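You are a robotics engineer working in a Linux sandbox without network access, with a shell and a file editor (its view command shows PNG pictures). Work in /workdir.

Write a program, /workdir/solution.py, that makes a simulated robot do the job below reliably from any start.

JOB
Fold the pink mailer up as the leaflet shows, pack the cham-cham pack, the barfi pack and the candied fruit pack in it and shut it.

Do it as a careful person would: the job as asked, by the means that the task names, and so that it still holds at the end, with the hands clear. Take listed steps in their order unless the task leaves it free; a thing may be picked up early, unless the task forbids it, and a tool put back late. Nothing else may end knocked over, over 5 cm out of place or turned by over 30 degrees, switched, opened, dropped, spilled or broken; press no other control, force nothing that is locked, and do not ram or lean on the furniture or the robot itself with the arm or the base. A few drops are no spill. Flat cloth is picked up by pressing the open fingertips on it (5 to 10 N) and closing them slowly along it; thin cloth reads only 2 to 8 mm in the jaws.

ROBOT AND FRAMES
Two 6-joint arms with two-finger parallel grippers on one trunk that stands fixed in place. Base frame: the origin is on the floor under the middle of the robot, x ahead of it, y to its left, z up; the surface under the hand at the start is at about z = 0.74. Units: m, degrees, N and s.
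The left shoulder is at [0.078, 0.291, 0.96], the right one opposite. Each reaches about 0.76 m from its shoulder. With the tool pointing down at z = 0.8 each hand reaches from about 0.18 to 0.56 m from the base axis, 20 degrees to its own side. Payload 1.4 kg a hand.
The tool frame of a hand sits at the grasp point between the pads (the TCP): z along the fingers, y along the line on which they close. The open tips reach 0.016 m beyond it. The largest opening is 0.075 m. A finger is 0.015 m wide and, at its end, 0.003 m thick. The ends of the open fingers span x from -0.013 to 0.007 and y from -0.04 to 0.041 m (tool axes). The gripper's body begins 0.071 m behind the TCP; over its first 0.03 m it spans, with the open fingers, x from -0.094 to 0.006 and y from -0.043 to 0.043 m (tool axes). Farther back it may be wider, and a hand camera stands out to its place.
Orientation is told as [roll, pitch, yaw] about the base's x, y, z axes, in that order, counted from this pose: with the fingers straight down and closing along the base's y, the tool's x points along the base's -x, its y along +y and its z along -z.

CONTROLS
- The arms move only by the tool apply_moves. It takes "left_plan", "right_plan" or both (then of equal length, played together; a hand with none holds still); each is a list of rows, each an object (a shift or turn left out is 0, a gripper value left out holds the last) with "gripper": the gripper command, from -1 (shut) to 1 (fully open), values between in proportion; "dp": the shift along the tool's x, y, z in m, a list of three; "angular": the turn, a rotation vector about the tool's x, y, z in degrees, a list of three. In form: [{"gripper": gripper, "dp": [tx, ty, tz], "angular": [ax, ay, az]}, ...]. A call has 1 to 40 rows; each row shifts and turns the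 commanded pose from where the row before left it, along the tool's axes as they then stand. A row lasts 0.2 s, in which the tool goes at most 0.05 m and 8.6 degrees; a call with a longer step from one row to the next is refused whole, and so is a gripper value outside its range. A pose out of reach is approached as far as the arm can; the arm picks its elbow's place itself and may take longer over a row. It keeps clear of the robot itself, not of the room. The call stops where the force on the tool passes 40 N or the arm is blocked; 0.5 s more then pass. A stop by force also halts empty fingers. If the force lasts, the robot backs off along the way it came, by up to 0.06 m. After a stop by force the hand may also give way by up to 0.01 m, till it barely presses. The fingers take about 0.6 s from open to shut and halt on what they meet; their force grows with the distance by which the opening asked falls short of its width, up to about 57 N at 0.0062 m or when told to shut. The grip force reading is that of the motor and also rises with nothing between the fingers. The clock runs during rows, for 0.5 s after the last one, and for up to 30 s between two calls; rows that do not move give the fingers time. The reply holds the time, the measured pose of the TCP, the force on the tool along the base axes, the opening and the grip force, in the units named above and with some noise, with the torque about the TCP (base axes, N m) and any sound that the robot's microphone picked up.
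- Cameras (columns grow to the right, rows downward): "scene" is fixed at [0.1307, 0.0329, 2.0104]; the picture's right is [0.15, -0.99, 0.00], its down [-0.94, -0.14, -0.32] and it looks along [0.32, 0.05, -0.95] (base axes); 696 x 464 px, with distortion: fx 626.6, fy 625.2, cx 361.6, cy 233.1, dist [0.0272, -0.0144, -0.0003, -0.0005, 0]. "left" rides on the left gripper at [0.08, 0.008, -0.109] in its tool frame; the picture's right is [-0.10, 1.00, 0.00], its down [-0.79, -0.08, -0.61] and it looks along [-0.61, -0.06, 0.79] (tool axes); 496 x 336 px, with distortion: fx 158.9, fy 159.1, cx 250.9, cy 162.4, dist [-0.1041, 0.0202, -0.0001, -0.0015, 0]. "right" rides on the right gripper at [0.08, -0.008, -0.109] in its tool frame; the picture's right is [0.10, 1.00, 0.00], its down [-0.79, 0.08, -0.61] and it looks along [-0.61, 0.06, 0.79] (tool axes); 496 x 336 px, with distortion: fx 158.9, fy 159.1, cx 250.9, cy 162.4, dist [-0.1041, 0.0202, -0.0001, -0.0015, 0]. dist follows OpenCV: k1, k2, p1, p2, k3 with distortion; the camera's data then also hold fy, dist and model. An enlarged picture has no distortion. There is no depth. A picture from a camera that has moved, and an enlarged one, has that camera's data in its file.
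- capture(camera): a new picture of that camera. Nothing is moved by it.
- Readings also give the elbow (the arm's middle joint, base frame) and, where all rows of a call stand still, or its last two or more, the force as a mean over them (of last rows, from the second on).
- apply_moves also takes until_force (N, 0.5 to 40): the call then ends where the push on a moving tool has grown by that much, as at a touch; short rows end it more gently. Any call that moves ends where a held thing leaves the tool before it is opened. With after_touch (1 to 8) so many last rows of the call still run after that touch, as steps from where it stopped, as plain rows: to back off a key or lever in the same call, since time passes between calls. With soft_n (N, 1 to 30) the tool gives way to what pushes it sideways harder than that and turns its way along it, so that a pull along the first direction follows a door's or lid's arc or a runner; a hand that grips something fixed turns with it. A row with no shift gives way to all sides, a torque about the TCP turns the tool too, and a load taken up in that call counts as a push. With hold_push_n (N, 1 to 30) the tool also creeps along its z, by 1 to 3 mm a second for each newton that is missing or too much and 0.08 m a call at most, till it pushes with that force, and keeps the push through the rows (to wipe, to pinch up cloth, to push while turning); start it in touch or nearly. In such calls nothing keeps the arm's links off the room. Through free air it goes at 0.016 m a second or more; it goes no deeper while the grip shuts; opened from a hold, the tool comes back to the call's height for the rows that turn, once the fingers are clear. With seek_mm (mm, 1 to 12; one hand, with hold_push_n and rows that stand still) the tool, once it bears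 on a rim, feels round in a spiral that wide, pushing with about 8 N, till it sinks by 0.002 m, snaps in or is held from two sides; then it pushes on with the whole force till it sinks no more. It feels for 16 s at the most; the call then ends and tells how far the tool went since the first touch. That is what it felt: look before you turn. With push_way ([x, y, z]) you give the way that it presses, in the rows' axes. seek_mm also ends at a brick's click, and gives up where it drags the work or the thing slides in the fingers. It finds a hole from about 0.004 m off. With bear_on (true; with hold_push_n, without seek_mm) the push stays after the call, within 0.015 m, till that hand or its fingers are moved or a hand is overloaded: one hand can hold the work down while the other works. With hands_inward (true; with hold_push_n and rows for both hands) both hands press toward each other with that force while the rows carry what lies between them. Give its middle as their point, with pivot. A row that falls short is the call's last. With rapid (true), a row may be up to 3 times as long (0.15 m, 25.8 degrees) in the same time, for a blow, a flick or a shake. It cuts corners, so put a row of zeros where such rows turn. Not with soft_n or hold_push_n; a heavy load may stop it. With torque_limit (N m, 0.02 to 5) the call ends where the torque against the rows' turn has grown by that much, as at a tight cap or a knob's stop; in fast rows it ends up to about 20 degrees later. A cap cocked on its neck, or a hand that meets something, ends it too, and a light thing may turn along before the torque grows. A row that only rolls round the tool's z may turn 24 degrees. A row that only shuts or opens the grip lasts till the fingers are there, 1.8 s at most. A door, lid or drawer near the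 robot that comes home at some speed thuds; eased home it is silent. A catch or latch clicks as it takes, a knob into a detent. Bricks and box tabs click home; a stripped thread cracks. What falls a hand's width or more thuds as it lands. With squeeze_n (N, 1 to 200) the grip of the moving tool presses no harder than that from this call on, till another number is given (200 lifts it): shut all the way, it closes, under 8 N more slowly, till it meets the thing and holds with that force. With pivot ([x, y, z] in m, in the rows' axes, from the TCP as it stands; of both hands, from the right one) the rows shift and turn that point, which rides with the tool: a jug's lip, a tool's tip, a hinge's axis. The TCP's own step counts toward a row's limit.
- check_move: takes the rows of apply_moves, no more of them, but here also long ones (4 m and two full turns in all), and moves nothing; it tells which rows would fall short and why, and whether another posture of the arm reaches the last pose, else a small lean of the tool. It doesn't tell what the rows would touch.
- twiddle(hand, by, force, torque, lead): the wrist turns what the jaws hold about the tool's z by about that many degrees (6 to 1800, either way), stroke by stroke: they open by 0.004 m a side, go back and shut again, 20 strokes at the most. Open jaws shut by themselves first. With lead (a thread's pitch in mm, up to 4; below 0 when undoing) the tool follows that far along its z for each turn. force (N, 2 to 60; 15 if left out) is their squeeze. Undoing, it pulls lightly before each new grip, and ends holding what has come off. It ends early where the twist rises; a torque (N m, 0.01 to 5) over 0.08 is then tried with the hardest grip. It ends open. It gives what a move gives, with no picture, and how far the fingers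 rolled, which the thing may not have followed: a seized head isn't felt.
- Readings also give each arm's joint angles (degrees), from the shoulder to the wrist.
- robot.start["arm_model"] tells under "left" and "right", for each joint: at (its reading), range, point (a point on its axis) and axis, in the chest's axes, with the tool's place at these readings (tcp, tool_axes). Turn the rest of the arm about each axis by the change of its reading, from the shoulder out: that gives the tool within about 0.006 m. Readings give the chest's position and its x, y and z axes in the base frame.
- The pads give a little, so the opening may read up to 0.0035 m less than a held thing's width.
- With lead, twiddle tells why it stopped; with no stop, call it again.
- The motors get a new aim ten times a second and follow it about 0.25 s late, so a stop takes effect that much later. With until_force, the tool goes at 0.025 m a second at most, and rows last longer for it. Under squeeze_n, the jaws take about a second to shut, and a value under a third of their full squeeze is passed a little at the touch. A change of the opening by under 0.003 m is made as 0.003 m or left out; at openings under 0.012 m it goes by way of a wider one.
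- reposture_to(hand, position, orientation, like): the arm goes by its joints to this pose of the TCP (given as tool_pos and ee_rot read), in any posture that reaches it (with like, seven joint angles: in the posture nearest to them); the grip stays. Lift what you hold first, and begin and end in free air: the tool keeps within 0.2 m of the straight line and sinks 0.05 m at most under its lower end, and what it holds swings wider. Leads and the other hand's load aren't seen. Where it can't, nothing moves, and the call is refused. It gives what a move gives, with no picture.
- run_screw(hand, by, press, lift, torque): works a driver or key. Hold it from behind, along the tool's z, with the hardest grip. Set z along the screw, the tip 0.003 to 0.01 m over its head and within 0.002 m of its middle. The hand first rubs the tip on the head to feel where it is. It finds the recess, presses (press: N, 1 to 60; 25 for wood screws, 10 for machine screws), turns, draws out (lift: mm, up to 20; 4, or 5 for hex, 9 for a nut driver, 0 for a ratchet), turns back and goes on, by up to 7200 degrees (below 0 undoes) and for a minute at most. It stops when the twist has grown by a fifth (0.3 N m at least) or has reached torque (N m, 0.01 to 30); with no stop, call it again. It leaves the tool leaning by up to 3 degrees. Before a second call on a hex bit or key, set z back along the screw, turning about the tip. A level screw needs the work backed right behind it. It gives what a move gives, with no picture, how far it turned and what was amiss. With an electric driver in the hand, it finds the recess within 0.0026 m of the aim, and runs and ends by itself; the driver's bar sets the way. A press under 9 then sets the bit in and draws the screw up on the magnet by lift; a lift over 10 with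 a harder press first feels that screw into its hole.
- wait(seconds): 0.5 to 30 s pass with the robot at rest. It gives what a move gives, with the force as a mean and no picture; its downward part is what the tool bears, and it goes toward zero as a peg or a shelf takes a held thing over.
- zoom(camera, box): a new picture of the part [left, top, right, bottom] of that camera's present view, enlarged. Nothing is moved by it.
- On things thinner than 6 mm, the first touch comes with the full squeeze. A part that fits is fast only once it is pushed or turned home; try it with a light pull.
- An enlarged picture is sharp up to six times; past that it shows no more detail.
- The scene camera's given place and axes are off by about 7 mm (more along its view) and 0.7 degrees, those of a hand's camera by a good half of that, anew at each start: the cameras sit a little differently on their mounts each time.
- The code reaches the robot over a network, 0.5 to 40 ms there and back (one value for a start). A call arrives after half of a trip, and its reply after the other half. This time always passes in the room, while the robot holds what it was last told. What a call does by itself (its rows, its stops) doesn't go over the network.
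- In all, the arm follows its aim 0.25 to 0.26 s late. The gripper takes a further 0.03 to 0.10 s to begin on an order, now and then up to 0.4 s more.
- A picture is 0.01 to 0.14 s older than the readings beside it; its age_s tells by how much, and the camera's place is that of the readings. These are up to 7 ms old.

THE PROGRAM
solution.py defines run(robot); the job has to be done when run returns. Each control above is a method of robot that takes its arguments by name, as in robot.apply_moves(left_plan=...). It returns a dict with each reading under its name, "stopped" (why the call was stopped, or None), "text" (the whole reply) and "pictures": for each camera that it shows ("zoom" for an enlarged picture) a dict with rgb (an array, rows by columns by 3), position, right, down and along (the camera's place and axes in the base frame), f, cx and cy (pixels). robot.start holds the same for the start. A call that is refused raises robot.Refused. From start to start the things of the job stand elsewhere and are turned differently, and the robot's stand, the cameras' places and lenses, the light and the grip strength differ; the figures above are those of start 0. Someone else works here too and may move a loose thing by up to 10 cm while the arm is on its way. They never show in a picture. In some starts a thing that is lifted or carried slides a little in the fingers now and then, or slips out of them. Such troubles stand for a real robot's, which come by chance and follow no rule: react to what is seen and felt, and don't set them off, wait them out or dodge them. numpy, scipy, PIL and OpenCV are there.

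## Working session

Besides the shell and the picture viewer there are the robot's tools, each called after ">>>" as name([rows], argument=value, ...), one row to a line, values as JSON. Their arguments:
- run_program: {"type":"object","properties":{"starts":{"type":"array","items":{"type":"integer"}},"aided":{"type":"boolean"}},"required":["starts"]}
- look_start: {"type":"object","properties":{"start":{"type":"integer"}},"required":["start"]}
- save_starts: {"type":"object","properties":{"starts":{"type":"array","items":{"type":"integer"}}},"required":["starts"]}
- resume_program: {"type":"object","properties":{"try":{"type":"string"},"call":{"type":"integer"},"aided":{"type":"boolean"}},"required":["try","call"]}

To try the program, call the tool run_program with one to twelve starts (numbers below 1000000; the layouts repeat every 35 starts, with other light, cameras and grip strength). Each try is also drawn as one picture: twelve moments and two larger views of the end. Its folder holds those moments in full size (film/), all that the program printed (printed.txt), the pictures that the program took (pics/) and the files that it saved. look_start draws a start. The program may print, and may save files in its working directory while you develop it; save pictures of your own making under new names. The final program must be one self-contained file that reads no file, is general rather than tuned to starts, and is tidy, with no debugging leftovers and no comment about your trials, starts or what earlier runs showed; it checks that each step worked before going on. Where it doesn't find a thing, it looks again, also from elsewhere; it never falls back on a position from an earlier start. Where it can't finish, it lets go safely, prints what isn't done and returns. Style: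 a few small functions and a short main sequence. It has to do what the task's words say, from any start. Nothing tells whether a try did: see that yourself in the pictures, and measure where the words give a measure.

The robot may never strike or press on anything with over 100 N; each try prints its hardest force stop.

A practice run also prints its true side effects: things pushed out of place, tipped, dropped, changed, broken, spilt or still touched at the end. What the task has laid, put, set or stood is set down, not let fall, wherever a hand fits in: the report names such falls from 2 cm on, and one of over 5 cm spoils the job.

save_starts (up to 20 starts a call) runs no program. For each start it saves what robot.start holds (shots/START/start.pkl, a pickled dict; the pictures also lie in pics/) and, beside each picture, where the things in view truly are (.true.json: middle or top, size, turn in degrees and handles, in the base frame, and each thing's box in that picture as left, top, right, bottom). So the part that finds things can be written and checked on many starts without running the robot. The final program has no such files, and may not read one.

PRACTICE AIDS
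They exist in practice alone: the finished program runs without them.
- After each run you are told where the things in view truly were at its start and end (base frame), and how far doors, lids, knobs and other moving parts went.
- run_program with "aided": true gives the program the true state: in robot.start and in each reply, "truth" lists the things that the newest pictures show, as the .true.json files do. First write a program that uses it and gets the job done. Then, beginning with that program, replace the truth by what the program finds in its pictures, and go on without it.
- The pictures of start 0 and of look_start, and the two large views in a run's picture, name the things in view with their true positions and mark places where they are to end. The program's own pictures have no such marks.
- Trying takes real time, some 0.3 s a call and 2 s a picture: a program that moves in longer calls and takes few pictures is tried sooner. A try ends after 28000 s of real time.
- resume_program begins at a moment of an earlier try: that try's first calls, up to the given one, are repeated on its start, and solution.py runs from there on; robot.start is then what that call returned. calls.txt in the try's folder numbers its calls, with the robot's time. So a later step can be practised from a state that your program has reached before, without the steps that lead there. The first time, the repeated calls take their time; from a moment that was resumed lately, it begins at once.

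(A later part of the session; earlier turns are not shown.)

View /tmp/a.png

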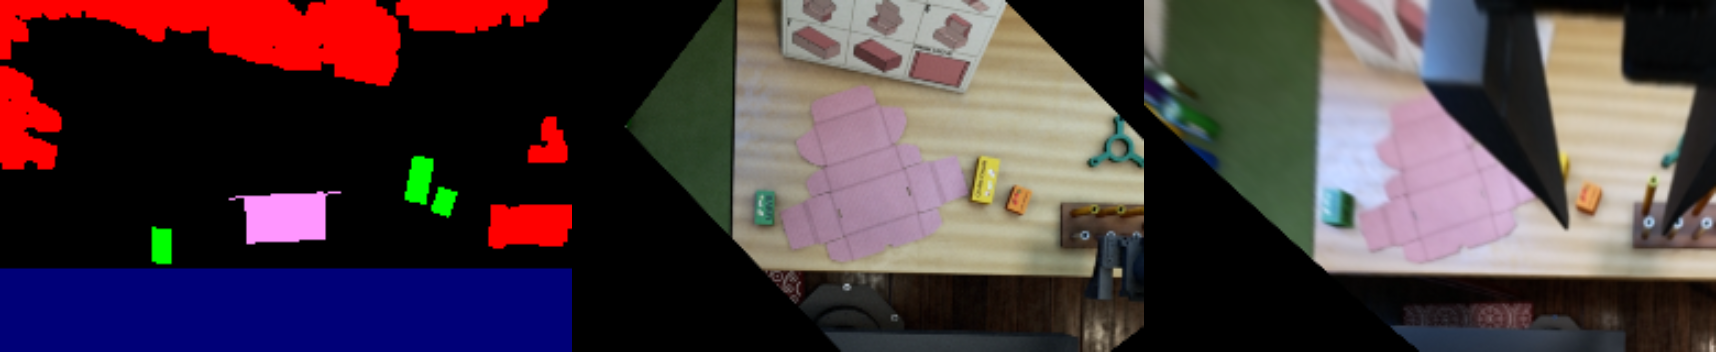

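```bash
cd /workdir; wc -l src/*.py; cat src/a_core.py
```

```text
  406 src/a_core.py
  137 src/b_model.py
  151 src/c_sight.py
  133 src/d_calib.py
  182 src/e_work.py
  241 src/f_packs.py
  348 src/g_fold.py
  148 src/h_lid.py
 1746 total
"""Fold the pink mailer, pack the three packs in it and shut it.

Lengths are in millimetres and angles in degrees. A pose is a 4 x 4 matrix. The mailer's own frame has its
origin under the middle of its floor, u along the long side, v toward the lid and z up.
"""
import re

import cv2
import numpy as np
from scipy.optimize import least_squares
from scipy.spatial.transform import Rotation

TABLE = 740.0
CARD = 3.0
TIP = 16.0
JOINTS = [0, 1, 3, 4, 5, 6]
SAG = np.array([0, 0.05, 0.3, 0.1, 0, 0])
SLACK = 10
STIFFNESS = np.array([80, 80, 80, 10, 10, 10])
X, Y, Z = np.eye(3)


class Failed(Exception):
    """A step did not work out."""


# ---------------------------------------------------------------- poses

def rot(vector):
    return cv2.Rodrigues(np.radians(np.asarray(vector, float)))[0]


def rot_vector(matrix):
    return np.degrees(Rotation.from_matrix(matrix[:3, :3]).as_rotvec())


def pose(position=(0, 0, 0), rotation=np.eye(3)):
    result = np.eye(4)
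    result[:3, :3], result[:3, 3] = rotation, position
    return result


def turn_about(point, vector):
    rotation = rot(vector)
    return pose(point - rotation @ point, rotation)


def nudge(six):
    return pose(six[:3], rot(six[3:]))


def inverse(frame):
    return pose(-frame[:3, :3].T @ frame[:3, 3], frame[:3, :3].T)


def place(frame, points):
    return np.asarray(points, float) @ frame[:3, :3].T + frame[:3, 3]


def unit(vector):
    vector = np.asarray(vector, float)
    return vector / (np.linalg.norm(vector, axis=-1, keepdims=True) + 1e-12)


def blend(a, b, share):
    return pose(a[:3, 3] + share * (b[:3, 3] - a[:3, 3]),
                rot(share * rot_vector(b[:3, :3] @ a[:3, :3].T)) @ a[:3, :3])


def aim(position, fingers, camera):
    """Pose of the fingertips with the fingers along one direction and the camera's stick toward another."""
    z = unit(fingers)
    y = unit(np.cross(z, camera))
    return pose(position, np.column_stack([np.cross(y, z), y, z]))


def raised(target, height):
    return pose(height * Z) @ target


def polar(centre, radius, angle):
    return np.add(centre, radius * np.array([np.cos(np.radians(angle)), np.sin(np.radians(angle))]))


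def slope(angle):
    return np.tan(np.radians(angle))


def wrap(angle):
    return (angle + 180) % 360 - 180


def gap(a, b):
    return np.linalg.norm(a[:3, 3] - b[:3, 3]), np.linalg.norm(rot_vector(a[:3, :3] @ b[:3, :3].T))


# ---------------------------------------------------------------- arms

class Hand:
    """One arm: its kinematics, its calibration and what it was last told."""

    def __init__(self, start, name):
        model = start["arm_model"][name]
        chest = np.array(start["chest position"])
        self.name, self.side = name, 1 if name == "left" else -1
        self.zero, self.range = np.array(model["at"])[JOINTS], np.array(model["range"])[JOINTS]
        self.range[2, 0] = 18
        self.points = 1000 * (np.array(model["point"])[JOINTS] + chest)
        self.axes = unit(np.array(model["axis"])[JOINTS])
        self.tool = pose(1000 * (model["tcp"] + chest), Rotation.from_matrix(np.array(model["tool_axes"]).T).as_matrix())
< truncated 40 characters >os(6), np.eye(4)
        self.lead, self.load, self.doubt, self.opening = np.zeros(6), np.zeros(6), 0.5, 75.0
        self.read(start)
        self.goal, self.command = self.q.copy(), self.reading
        self.mount = inverse(self.tips()) @ camera_pose(start["pictures"][name])

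    def read(self, reply):
        rotation = Rotation.from_euler("xyz", reply[self.name + "_ee_rot"], degrees=True).as_matrix()
        self.reading = pose(1000 * np.array(reply[self.name + "_tool_pos"]), rotation @ np.diag([-1, 1, -1]))
        self.q = self.solve(self.reading, np.array(reply[self.name + "_joint angles"])[JOINTS])[0]
        self.width = 1000 * reply[self.name + "_gripper_width"]

    def chain(self, q):
        """Tool pose, joint points and joint axes as the motors reckon them."""
        frame, points, axes = np.eye(4), [], []
        for point, axis, angle in zip(self.points, self.axes, q - self.zero):
            points.append(place(frame, point))
            axes.append(frame[:3, :3] @ axis)
            frame = frame @ turn_about(point, axis * angle)
        return frame @ self.tool, np.array(points), np.array(axes)

    def solve(self, target, q):
        """Joint angles for a tool pose, and by how much they miss it."""
        for _ in range(40):
            tool, points, axes = self.chain(q)
            error = np.r_[target[:3, 3] - tool[:3, 3], 2 * rot_vector(target[:3, :3] @ tool[:3, :3].T)]
            miss = np.linalg.norm(error)
            if miss < 0.03:
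                break
            jacobian = np.vstack([np.radians(np.cross(axes, tool[:3, 3] - points)).T, 2 * axes.T])
            step = np.linalg.solve(jacobian.T @ jacobian + (0.005 + 0.02 * miss) * np.eye(6), jacobian.T @ error)
            q = np.clip(q + step, *self.range.T)
        return q, miss

    def tips(self, q=None):
        """True pose of the point between the fingertips."""
        return self.base @ self.chain((self.q if q is None else q) + self.offsets)[0] @ pose(TIP * Z)

    def joints_for(self, tips, q):
        q, miss = self.solve(inverse(self.base) @ tips @ pose(-TIP * Z), q + self.offsets)
        return q - self.offsets, miss

    def posture_for(self, tips, slack=1):
        """Joint angles for a fingertip pose with the elbow up and the wrist the usual way round, or None."""
        best = (None, slack)
        for roll in (0, -85, 85):
            start = np.array([-20 * self.side, 35, 90, 20, 90, roll], float)
            best = min(best, self.joints_for(tips, start), key=lambda found: found[1])
            if best[1] < 0.5:
                break
        return best[0]

    def reaches(self, *targets):
        """Whether the arm gets to all these poses with something to spare."""
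        for target in targets:
            far = np.linalg.norm(place(target, [-44, 0, -185]) - self.points[1]) > 600
            q = None if far else self.posture_for(target)
            if q is None or q[2] < 25 or abs(q[3]) > 80 or abs(q[5]) > 108:
                return False
        return True

    def route(self, *targets):
        """Fingertip poses along straight lines, turned on the way as the wrist's joints allow."""
        path, q = [], self.goal
        for target in targets:
            end = self.posture_for(target, SLACK)
            if end is None:
                raise Failed(f"the {self.name} hand cannot reach {target[:3, 3].round()}")
            for share in (0.25, 0.5, 0.75, 1):
                path.append(pose(blend(self.tips(q), target, share)[:3, 3], self.tips(q + share * (end - q))[:3, :3]))
            q = end
        return path

    def friction(self, q):
        """How far each joint trails its aim."""
        points = self.chain(q)[1]
        reach = np.linalg.norm((points[4] - points[0])[:2])
        return np.array([0.31, 0.25 + reach / 700, 0.42, 0.2, 0.48, 0.43])

    def give(self, q, load):
        """How far each joint gives way when the fingertips exert a force (N) and a torque (N m)."""
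        tool, points, axes = self.chain(q)
        levers = np.cross(axes, place(tool, TIP * Z) - points) / 1000
        return np.degrees((levers @ load[:3] + axes @ load[3:]) / STIFFNESS)

    def commands(self, path):
        """Tool poses to command so that the soft joints follow a path of fingertip poses, loads and openings."""
        result, q, lead = [], self.goal, self.lead
        for target, load, opening in path:
            new, miss = self.joints_for(target, q)
            if miss > SLACK:
                raise Failed(f"the {self.name} hand cannot reach {target[:3, 3].round()}")
            lead, q = np.clip(lead + (new - q) / 0.12, -1, 1), new
            aimed = np.clip(q + lead * self.friction(q) - SAG + self.give(q, load), *self.range.T)
            result.append((self.chain(aimed)[0], q, lead, load, opening))
        return result

    def resync(self):
        """After a move through free air, correct the record of the commanded pose by where the arm came to rest."""
        implied = self.chain(self.q + self.lead * self.friction(self.q) - SAG)[0]
        self.command = blend(self.command, implied, self.doubt)
        self.doubt = max(0.15, self.doubt / (1 + self.doubt))


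def camera_pose(picture):
    axes = np.column_stack([picture["right"], picture["down"], picture["along"]])
    return pose(1000 * np.array(picture["position"]), Rotation.from_matrix(axes).as_matrix())


def row_between(a, b):
    step = inverse(a) @ b
    return {"dp": (step[:3, 3] / 1000).tolist(), "angular": rot_vector(step).tolist()}


class Rig:
    """The robot with both hands and its cameras."""

    def __init__(self, robot):
        self.robot = robot
        self.left, self.right = self.hands = Hand(robot.start, "left"), Hand(robot.start, "right")
        self.scene = camera_pose(robot.start["pictures"]["scene"])
        self.gains, self.clicks = dict.fromkeys(robot.start["pictures"], 1), 0

    def move(self, plans, step=25.0, grip=None, rest=0, **options):
        """Lead hands through stations, at so many mm a row; plans maps a hand to a station or to a list of them.

        A station is a fingertip pose, or a tuple of such a pose, the load that the hand is to exert there and
        perhaps its opening.
        """
        def station(hand, target, load=(), opening=None):
            return target, np.r_[load, np.zeros(6)][:6], hand.opening if opening is None else opening

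        for hand, opening in (grip or {}).items():
            hand.opening = opening
        plans = {h: [station(h, h.tips(h.goal), h.load)] + [station(h, *(s if isinstance(s, tuple) else [s]))
                                                            for s in (p if isinstance(p, list) else [p])]
                 for h, p in plans.items()}
        length = max(map(len, plans.values()))
        plans = {h: p + p[-1:] * (length - len(p)) for h, p in plans.items()}
        paths = {h: [] for h in plans}
        for i in range(1, length):
            gaps = np.array([[*gap(p[i - 1][0], p[i][0]), np.linalg.norm(p[i][1] - p[i - 1][1])] for p in plans.values()])
            count = max(1, int(np.ceil((gaps / [step, min(7, step), 2.5]).max() - 0.01)))
            for hand, p in plans.items():
                (a, *from_a), (b, *to_b) = p[i - 1:i + 1]
                paths[hand] += [(blend(a, b, t), *(x + t * (y - x) for x, y in zip(from_a, to_b)))
                                for t in np.arange(1, count + 1) / count]
        self.play(self.in_short_rows({h: h.commands(p + p[-1:] * rest) for h, p in paths.items()}), **options)

    @staticmethod
    def in_short_rows(commands):
        rows = {hand: [] for hand in commands}
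        last = {hand: hand.command for hand in commands}
        for steps in zip(*commands.values()):
            gaps = np.array([gap(last[hand], s[0]) for hand, s in zip(commands, steps)]).max(0)
            count = int(max(gaps[0] / 48, gaps[1] / 8.3)) + 1
            for hand, (target, *state) in zip(commands, steps):
                rows[hand] += [(blend(last[hand], target, (k + 1) / count), *state) for k in range(count)]
                last[hand] = target
        return rows

    def play(self, rows, **options):
        """Send the rows, going on after those that fall a little short or after which a grip comes free."""
        while any(rows.values()):
            parts = {hand: steps[:40] for hand, steps in rows.items()}
            plans = {hand.name + "_plan": [dict(row_between(before, s[0]), gripper=s[-1] / 37.5 - 1)
                                           for before, s in zip([hand.command] + [s[0] for s in part], part)]
                     for hand, part in parts.items()}
            reply = self.robot.apply_moves(**plans, **options)
            self.clicks += "click" in reply["text"]
            stop = re.search(r"row (\d+)", reply["stopped"] or "")
            short = re.search(r"(\w+) hand out of reach.*?row (\d+).*?short by ([\d.]+) m and ([\d.]+) deg", reply["text"])
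            played = max(1, int(stop[1] if stop else short[2] if short else 40))
            for hand, part in parts.items():
                before, now = ([(hand.command,)] + part[:played])[-2:]
                hand.command, hand.goal, hand.lead, hand.load, hand.opening = now
                if short and short[1] == hand.name:
                    missing = np.array([1000 * float(short[3]), float(short[4])]) / np.maximum(gap(before[0], now[0]), 1)
                    hand.command, hand.doubt = blend(now[0], before[0], min(1, missing.max())), 1.0
            for hand in self.hands:
                hand.read(reply)
                if reply["stopped"]:
                    hand.command, hand.doubt = hand.reading, 1.0
            if reply["stopped"] and "left the tool" not in reply["stopped"] or short and float(short[3]) > 0.03:
                for hand in self.hands:
                    hand.goal, (hand.lead, hand.load) = hand.q, np.zeros((2, 6))
                raise Failed(reply["stopped"] or short[0])
            rows = {hand: steps[played:] for hand, steps in rows.items()}
            rows = self.in_short_rows(rows) if stop or short else rows

    def travel(self, targets, grip=None):
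        """Take hands through free air to a pose, or through a list of them; the jaws open at once but close halfway."""
        plans = {}
        for hand, poses in targets.items():
            route, opening = hand.route(*(poses if isinstance(poses, list) else [poses])), (grip or {}).get(hand, hand.opening)
            plans[hand] = [(target, (), opening if i > 1 else max(opening, hand.opening)) for i, target in enumerate(route)]
        self.move(plans, step=35, grip={hand: plan[0][2] for hand, plan in plans.items()}, rest=1)
        for hand in targets:
            hand.resync()

    def grip(self, openings, rest=3, **options):
        """Open or shut the jaws of hands where they are."""
        self.move({hand: (hand.tips(hand.goal), hand.load) for hand in openings}, grip=openings, rest=rest, **options)

    def back_off(self, hands, back=0, up=0):
        """Take the load off hands and draw them back along their fingers, then up."""
        starts = {hand: hand.tips(hand.goal) for hand in hands}
        self.move({hand: [start, start @ pose(-back * Z), raised(start @ pose(-back * Z), up)]
                   for hand, start in starts.items()}, step=15)

    def view(self, hand=None):
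        """A new picture of a hand's camera or of the scene camera."""
        name = hand.name if hand else "scene"
        view = View(self.robot.capture(camera=name)["pictures"][name], name, hand.q if hand else None)
        self.interpret(view)
        return view

    def interpret(self, view):
        """Give a picture the pose and the colour balance that its camera is known to have."""
        hand = {hand.name: hand for hand in self.hands}.get(view.name)
        view.frame = hand.tips(view.q) @ hand.mount if hand else self.scene
        view.gain = self.gains[view.name]


# ---------------------------------------------------------------- pictures

def project(lens, frame, points):
    local = place(inverse(frame), points)
    x, y = (local[..., i] / np.maximum(local[..., 2], 1) for i in (0, 1))
    if "dist" in lens:
        k1, k2, p1, p2 = lens["dist"][:4]
        r = np.minimum(x * x + y * y, 5)
        f = 1 + k1 * r + k2 * r * r
        x, y = x * f + 2 * p1 * x * y + p2 * (r + 2 * x * x), y * f + p1 * (r + 2 * y * y) + 2 * p2 * x * y
    return np.stack([lens["cx"] + lens["f"] * x, lens["cy"] + lens.get("fy", lens["f"]) * y], -1)


class View:
    """A picture with the pose of its camera."""

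    def __init__(self, picture, name, q):
        self.name, self.q, self.frame, self.gain = name, q, None, 1
        self.lens = {key: value for key, value in picture.items() if key != "rgb"}
        self.image = cv2.GaussianBlur(np.asarray(picture["rgb"], np.float32)[..., :3], (0, 0), 0.6)

    def sample(self, pixels):
        """Colours at a grid of pixels; black outside the picture."""
        return cv2.remap(self.image, pixels.astype(np.float32), None, cv2.INTER_LINEAR) * np.float32(self.gain)

    def colours(self, points):
        return self.sample(project(self.lens, self.frame, points))


def ramp(values, low, high):
    return np.clip((values - low) / (high - low), 0, 1)


def magenta(colours):
    return (colours[..., 0] + colours[..., 2]) / 2 - colours[..., 1]


def pinkness(colours):
    return magenta(colours) / (colours.mean(-1) + 25)


def hsv(colours):
    return np.moveaxis(cv2.cvtColor(colours / 255, cv2.COLOR_RGB2HSV), -1, 0)


def in_sight(colours):
    """0 where a picture ends or shows the black and blue-grey robot, else 1."""
    hue, saturation, value = hsv(colours)
    brown = np.maximum(0, colours[..., 0] - colours[..., 2]) / 128
    return ramp(value + brown, 0.1, 0.2) * ~((abs(hue - 212) < 16) & (value < 0.5) & (saturation > 0.2))


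def pink(colours):
    """1 for the mailer's colour, -1 for any other, 0 for no telling."""
    return (2 * ramp(pinkness(colours), 0.025, 0.125) - 1) * in_sight(colours)


def lilac(colours, lit):
    """1 for the mailer's colour where it is nearly as bright as lit, 0 for the maroon that it takes on in shade."""
    (red, green, blue), brightness = np.moveaxis(colours, -1, 0), colours.mean(-1)
    return ramp((blue - green - 0.2 * (red - green)) / (brightness + 25), 0.01, 0.05) * ramp(brightness / lit, 0.58, 0.72)


def tinted(low, high, least, slant, dimmest=0.1):
    """The same for a range of hues with a least saturation and value; in shade the hue falls as the saturation rises."""
    def evidence(colours):
        hue, saturation, value = hsv(colours)
        hue, shade = (hue + 30) % 360 - 30, np.maximum(0, saturation - least - 0.18)
        share = ramp(hue + slant * shade, low - 4, low + 4) * ramp(hue + 35 * shade, high + 4, high - 4)
        share *= ramp(saturation, least - 0.07, least + 0.07) * ramp(value, dimmest - 0.05, dimmest + 0.05)
        return (2 * share - 1) * in_sight(colours)
    return evidence
```

```bash
cd /workdir; cat src/b_model.py src/c_sight.py
```

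```text
# ---------------------------------------------------------------- the mailer

def panels():
    """Name -> (parent, a point of the crease, its axis, outline) in the flat blank, parents first."""
    def both(half):
        return half + [(-u, v) for u, v in half[::-1]]

    ear = [(85, 55), (130, 55), (133.5, 59), (133.5, 92.3), (109, 106.7), (85, 107.4)]
    result = {
        "floor": (None, (0, 0), X, both([(88.3, -51.5), (88.3, 51.5)])),
        "front": ("floor", (0, -51.5), -X, both([(4, -99.6), (8.8, -103.5), (10.5, -109.3), (86, -109.3), (86, -51.5)])),
        "back": ("floor", (0, 51.5), X, both([(86, 51.5), (86, 110)])),
        "lid": ("back", (0, 109.5), X, both([(78, 110), (78, 209.5)])),
        "flap": ("lid", (0, 209), X, both([(73, 209.5), (73, 242), (70.3, 252), (63, 259.6), (53, 262.3)])),
    }
    for s in (1, -1):
        def side(outline):
            return [(s * u, v) for u, v in outline[::s]]

        result.update({
            ("front ear", s): ("front", (s * 85, 0), -s * Y, side([(u, -v) for u, v in ear[::-1]])),
            ("back ear", s): ("back", (s * 85, 0), -s * Y, side(ear)),
            ("wing", s): ("lid", (s * 76.7, 0), -s * Y, side(
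                [(78, 112.7), (93, 118), (106.5, 130), (126.5, 155.7), (126.5, 186.3), (78, 203.3)])),
            ("outer", s): ("floor", (s * 88.3, 0), -s * Y, side([(88.3, -53), (147, -53), (147, 53), (88.3, 53)])),
            ("top", s): (("outer", s), (s * 146.4, 0), -s * Y, side([(147, -49.2), (153.2, -49), (153.2, 49), (147, 49.2)])),
            ("inner", s): (("top", s), (s * 153.2, 0), -s * Y, side([(153.2, -49), (210.6, -46.3), (210.6, 46.3), (153.2, 49)])),
        })
    return {name: (parent, np.array([*point, CARD / 2]), axis, np.array(outline, float))
            for name, (parent, point, axis, outline) in result.items()}


PANELS = panels()


def inside(outline, points):
    """Which of the points lie in the polygon."""
    (ax, ay), (bx, by) = outline.T, np.roll(outline, -1, 0).T
    x, y = points[..., 0, None], points[..., 1, None]
    crossing = ((ay > y) != (by > y)) & (x < ax + (y - ay) * (bx - ax) / (by - ay + 1e-9))
    return crossing.sum(-1) % 2 == 1


def on_blank(points):
    return np.any([inside(outline, points) for *_, outline in PANELS.values()], 0)


def rim(outline, spacing):
    """Points along a polygon's sides, clear of the corners, with their outward normals."""
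    points, normals = [], []
    for a, b in zip(outline, np.roll(outline, -1, 0)):
        length = np.linalg.norm(b - a)
        if length > 6:
            along = (b - a) / length
            for t in np.linspace(2.5, length - 2.5, int(length / spacing) + 1):
                points.append([*(a + t * along), 0])
                normals.append([along[1], -along[0], 0])
    return np.array(points), np.array(normals)


def blank_rim():
    points, normals = (np.vstack(part) for part in zip(*(rim(p[3], 5) for p in PANELS.values())))
    free = ~on_blank(points + 4 * normals) & ~on_blank(points + 1.5 * normals)
    return points[free] + CARD * Z, normals[free]


BLANK_RIM = blank_rim()


def on_table(x, y, angle):
    return pose([x, y, TABLE], rot(angle * Z))


def angle_of(frame):
    return np.degrees(np.arctan2(frame[1, 0], frame[0, 0]))


class Box:
    """Where the mailer stands and how far each crease is folded."""

    def __init__(self, frame, angles=None):
        self.frame, self.angles = frame, dict.fromkeys(PANELS, 0.0) | (angles or {})

    def bent(self, angles):
        return Box(self.frame, self.angles | angles)

    def following(self, hand):
        """The same mailer, shifted by as much as a hand that grips it stands off its aim."""
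        return Box(pose((hand.tips() - hand.tips(hand.goal))[:3, 3] * [1, 1, 0]) @ self.frame, self.angles)

    def panel(self, name):
        """Pose that takes a panel from its place in the flat blank to where it is now."""
        parent, point, axis, _ = PANELS[name]
        return self.frame if parent is None else self.panel(parent) @ turn_about(point, axis * self.angles[name])

    def at(self, point, name="floor"):
        return place(self.panel(name), point)

    def way(self, vector, name="floor"):
        return self.panel(name)[:3, :3] @ np.asarray(vector, float)

    def local(self, point, name):
        """Where a point of a panel is in the mailer's frame."""
        return place(inverse(self.frame), self.at(point, name))

    def solids(self):
        """The corners of each panel."""
        frames = {None: self.frame}
        for name, (parent, point, axis, outline) in PANELS.items():
            frames[name] = frames[parent] @ turn_about(point, axis * self.angles[name])
            yield place(frames[name], np.column_stack([outline, np.full(len(outline), CARD - 0.5)]))


def flat(frame):
    return list(Box(frame).solids())


def cuboid(frame, size):
    return place(frame, [[x, y, z] for x in (-0.5, 0.5) for y in (-0.5, 0.5) for z in (0, 1)] * np.array(size))


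class Pack:
    """A pack: its size along u, v and z and its spot once packed, its colour on the table and in the mailer, its pose."""

    def __init__(self, name, size, spot, colour, shaded):
        self.name, self.size, self.spot, self.colour, self.shaded, self.frame = name, size, spot, colour, shaded, None

    def solids(self, frame=None):
        return [cuboid(self.frame if frame is None else frame, self.size)]


def packs():
    return [Pack("cham-cham pack", (100, 45, 24), (9, 13, 3), tinted(42, 75, 0.36, 35, 0.18), tinted(31, 80, 0.36, 0)),
            Pack("barfi pack", (75, 40, 20), (-29, 12, 27), tinted(148, 203, 0.26, 200), tinted(100, 203, 0.22, 0)),
            Pack("candied fruit pack", (40, 55, 20), (43, 11, 27), tinted(2, 35, 0.4, 0, 0.18), tinted(2, 30, 0.45, 0))]


# ---------------------------------------------------------------- finding things

CELL = 5
GRID = np.dstack(np.meshgrid(np.arange(100, 900, CELL), np.arange(-650, 650, CELL), [TABLE]))


def filled(shape, point_sets):
    mask = np.zeros(shape[:2], np.uint8)
    for points in point_sets:
        cv2.fillConvexPoly(mask, cv2.convexHull(np.int32(16 * np.clip(points, -2000, 2000))), 1, shift=4)
    return mask


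def clearance(cells):
    """Each cell's distance from the nearest of the given cells."""
    return CELL * np.minimum(cv2.distanceTransform(np.uint8(cells == 0), cv2.DIST_L2, 5), 999)


def footprint(solids, margin=0):
    """The cells of the table under solids or within a margin of them."""
    cells = filled(GRID.shape, [(corners - GRID[0, 0])[:, :2] / CELL for corners in solids])
    return clearance(cells) <= margin if margin else cells > 0


def cell_of(points):
    column, row = np.moveaxis(np.round((points - GRID[0, 0])[..., :2] / CELL).astype(int), -1, 0)
    return np.clip(row, 0, GRID.shape[0] - 1), np.clip(column, 0, GRID.shape[1] - 1)


def mosaic(views, evidence, height):
    """What the pictures tell on average about each cell of a level plane."""
    colours = [view.colours(GRID + height * Z) for view in views]
    return sum(map(evidence, colours)) / (sum(map(in_sight, colours)) + 0.3)


def search(evidence, solids, angles):
    """The pose on the table in which a thing covers the evidence best, and how well; solids gives its shape."""
    best, half = (-np.inf, None), int(np.linalg.norm(np.vstack(solids(np.eye(4))), axis=1).max() / CELL) + 4
    for angle in angles:
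        shape = footprint(solids(pose(GRID[half, half], rot(angle * Z))))[:2 * half + 1, :2 * half + 1]
        template = (1.4 * shape - 0.4 * (clearance(shape) <= 15)) / shape.sum()
        score = cv2.filter2D(np.float32(evidence), -1, np.float32(template), borderType=cv2.BORDER_CONSTANT)
        cell = np.unravel_index(score.argmax(), score.shape)
        best = max(best, (score[cell], on_table(*GRID[cell][:2], angle)), key=lambda found: found[0])
    return best[::-1]


class Window:
    """Evidence from the part of a picture round a point, redrawn without distortion."""

    def __init__(self, view, centre, radius, colour, size):
        eye = view.frame[:3, 3]
        self.frame = aim(eye, centre - eye, view.frame[:3, 0])
        self.lens = {"f": size / 2 / min(1.4, radius / np.linalg.norm(centre - eye)), "cx": size / 2, "cy": size / 2}
        rays = np.dstack(np.meshgrid(*[np.arange(size) - size / 2] * 2, [self.lens["f"]]))
        self.colours = view.colours(place(self.frame, rays))
        self.evidence = np.float32(colour(self.colours))
        ways = rays @ self.frame[:3, :3].T
        self.ground = eye + ways * (TABLE - eye[2]) / np.minimum(ways[..., 2:], -1)

    def outline(self, solids):
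        return filled(self.evidence.shape, [project(self.lens, self.frame, corners) for corners in solids])

    def score(self, solids):
        mask = self.outline(solids)
        return cv2.mean(self.evidence, mask)[0] * cv2.countNonZero(mask)


def agreement(windows, solids):
    """How much of what can be seen of the solids has the right colour, from -1 to 1."""
    seen = np.concatenate([window.evidence[window.outline(solids) > 0] for window in windows])
    return seen.sum() / (np.abs(seen).sum() + 300)


def climb(score, best, steps, rounds):
    """Values that score better than any near them, by a pattern search with halving steps."""
    top = score(best)
    for scale in 0.5 ** np.arange(rounds):
        before = None
        while before != top:
            before = top
            for move in scale * np.vstack([steps, -steps]):
                while (value := score(best + move)) > top:
                    best, top = best + move, value
    return best


def shifted(frame, values):
    return frame @ pose([*values[:2], 0], rot(values[2] * Z))


def fit_box(views, box, names, cluttered):
    """The mailer with its pose and the named creases fitted to its outline in the pictures, and their agreement.

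    Where the background is one of the cluttered cells, only a clear lilac counts in full, and maroon counts only
    once the mailer has shaded sides.
    """
    def varied(values):
        return Box(shifted(box.frame, values), box.angles | dict(zip(names, np.clip(values[3:], 0, 130))))

    def score(values):
        solids = list(varied(values).solids())
        return sum(window.score(solids) for window in windows) - 4 * np.abs(values - expected)[3:].sum()

    corners = np.vstack(list(box.solids()))
    centre = (corners.min(0) + corners.max(0)) / 2
    windows = [Window(view, centre, np.linalg.norm(corners - centre, axis=1).max() + 110, pink, 480) for view in views]
    for window in windows:
        doubtful = cluttered[cell_of(window.ground)]
        lit = np.percentile(np.r_[window.colours[(window.evidence > 0.9) & ~doubtful].mean(-1), 100], 70)
        most = np.interp(lilac(window.colours, lit), [0, 1], [0.5 if box.angles["back"] > 60 else -0.3, 1])
        window.evidence[doubtful] = np.minimum(window.evidence, most)[doubtful]
    expected = np.array([0, 0, 0] + [box.angles[name] for name in names], float)
    steps = np.diag([4, 4, 2] + [8] * len(names))
    values = climb(score, expected, 8 * steps[:3], 5)
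    for i in range(3, len(values)):
        values = max([values] + [np.r_[values[:i], angle, values[i + 1:]] for angle in range(0, 130, 10)], key=score)
    found = varied(climb(score, values, steps, 5))
    return found, agreement(windows, list(found.solids()))


def fit_pack(views, pack, frame, colour, cover=()):
    """The pose of a pack fitted to its outline in the pictures, and their agreement; the solids in cover may hide it."""
    def score(values):
        return sum(window.score(pack.solids(shifted(frame, values))) for window in windows)

    windows = [Window(view, frame[:3, 3], 100, colour, 200) for view in views]
    for window in windows:
        plain = cv2.morphologyEx(window.evidence, cv2.MORPH_CLOSE, cv2.getStructuringElement(cv2.MORPH_ELLIPSE, (19, 19)))
        window.evidence = np.where(plain > 0, plain, window.evidence * (1 - window.outline(cover)))
    found = shifted(frame, max((climb(score, turn * Z, np.diag([8, 8, 16]), 6) for turn in (0, 45, 90, -45)), key=score))
    halo = cuboid(found, np.add(pack.size, [70, 70, 0]))
    return found, agreement(windows, pack.solids(found)) - max(0, agreement(windows, [halo]) + 0.1)


def bare(colours):
    """1 for the colours of the table tops, with or without the window's glare, else 0."""
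    hue, saturation, value = hsv(colours)
    wood = (abs(hue - 42) < 22) & (saturation > 0.09) & (saturation < 0.4) & (value > 0.42)
    green = (abs(hue - 122) < 28) & (abs(saturation - 0.34) < 0.1) & (value > 0.17)
    glare = (value > np.where((abs(hue - 215) < 35) & (saturation > 0.05), 0.45, 0.7)) & (saturation < 0.35)
    return (wood | green | glare & (pinkness(colours) < 0.06)) * in_sight(colours)


def things(views, odd):
    """Those patches of odd-looking cells that are too large or too dark to be a sheen on the table."""
    count, labels = cv2.connectedComponents(cv2.morphologyEx(np.uint8(odd), cv2.MORPH_OPEN, np.ones((5, 5))))
    brightness = mosaic(views, lambda colours: hsv(colours)[2] * in_sight(colours), 0)
    return np.isin(labels, [i for i in range(1, count) if (labels == i).sum() > 450 or brightness[labels == i].mean() < 0.45])
```

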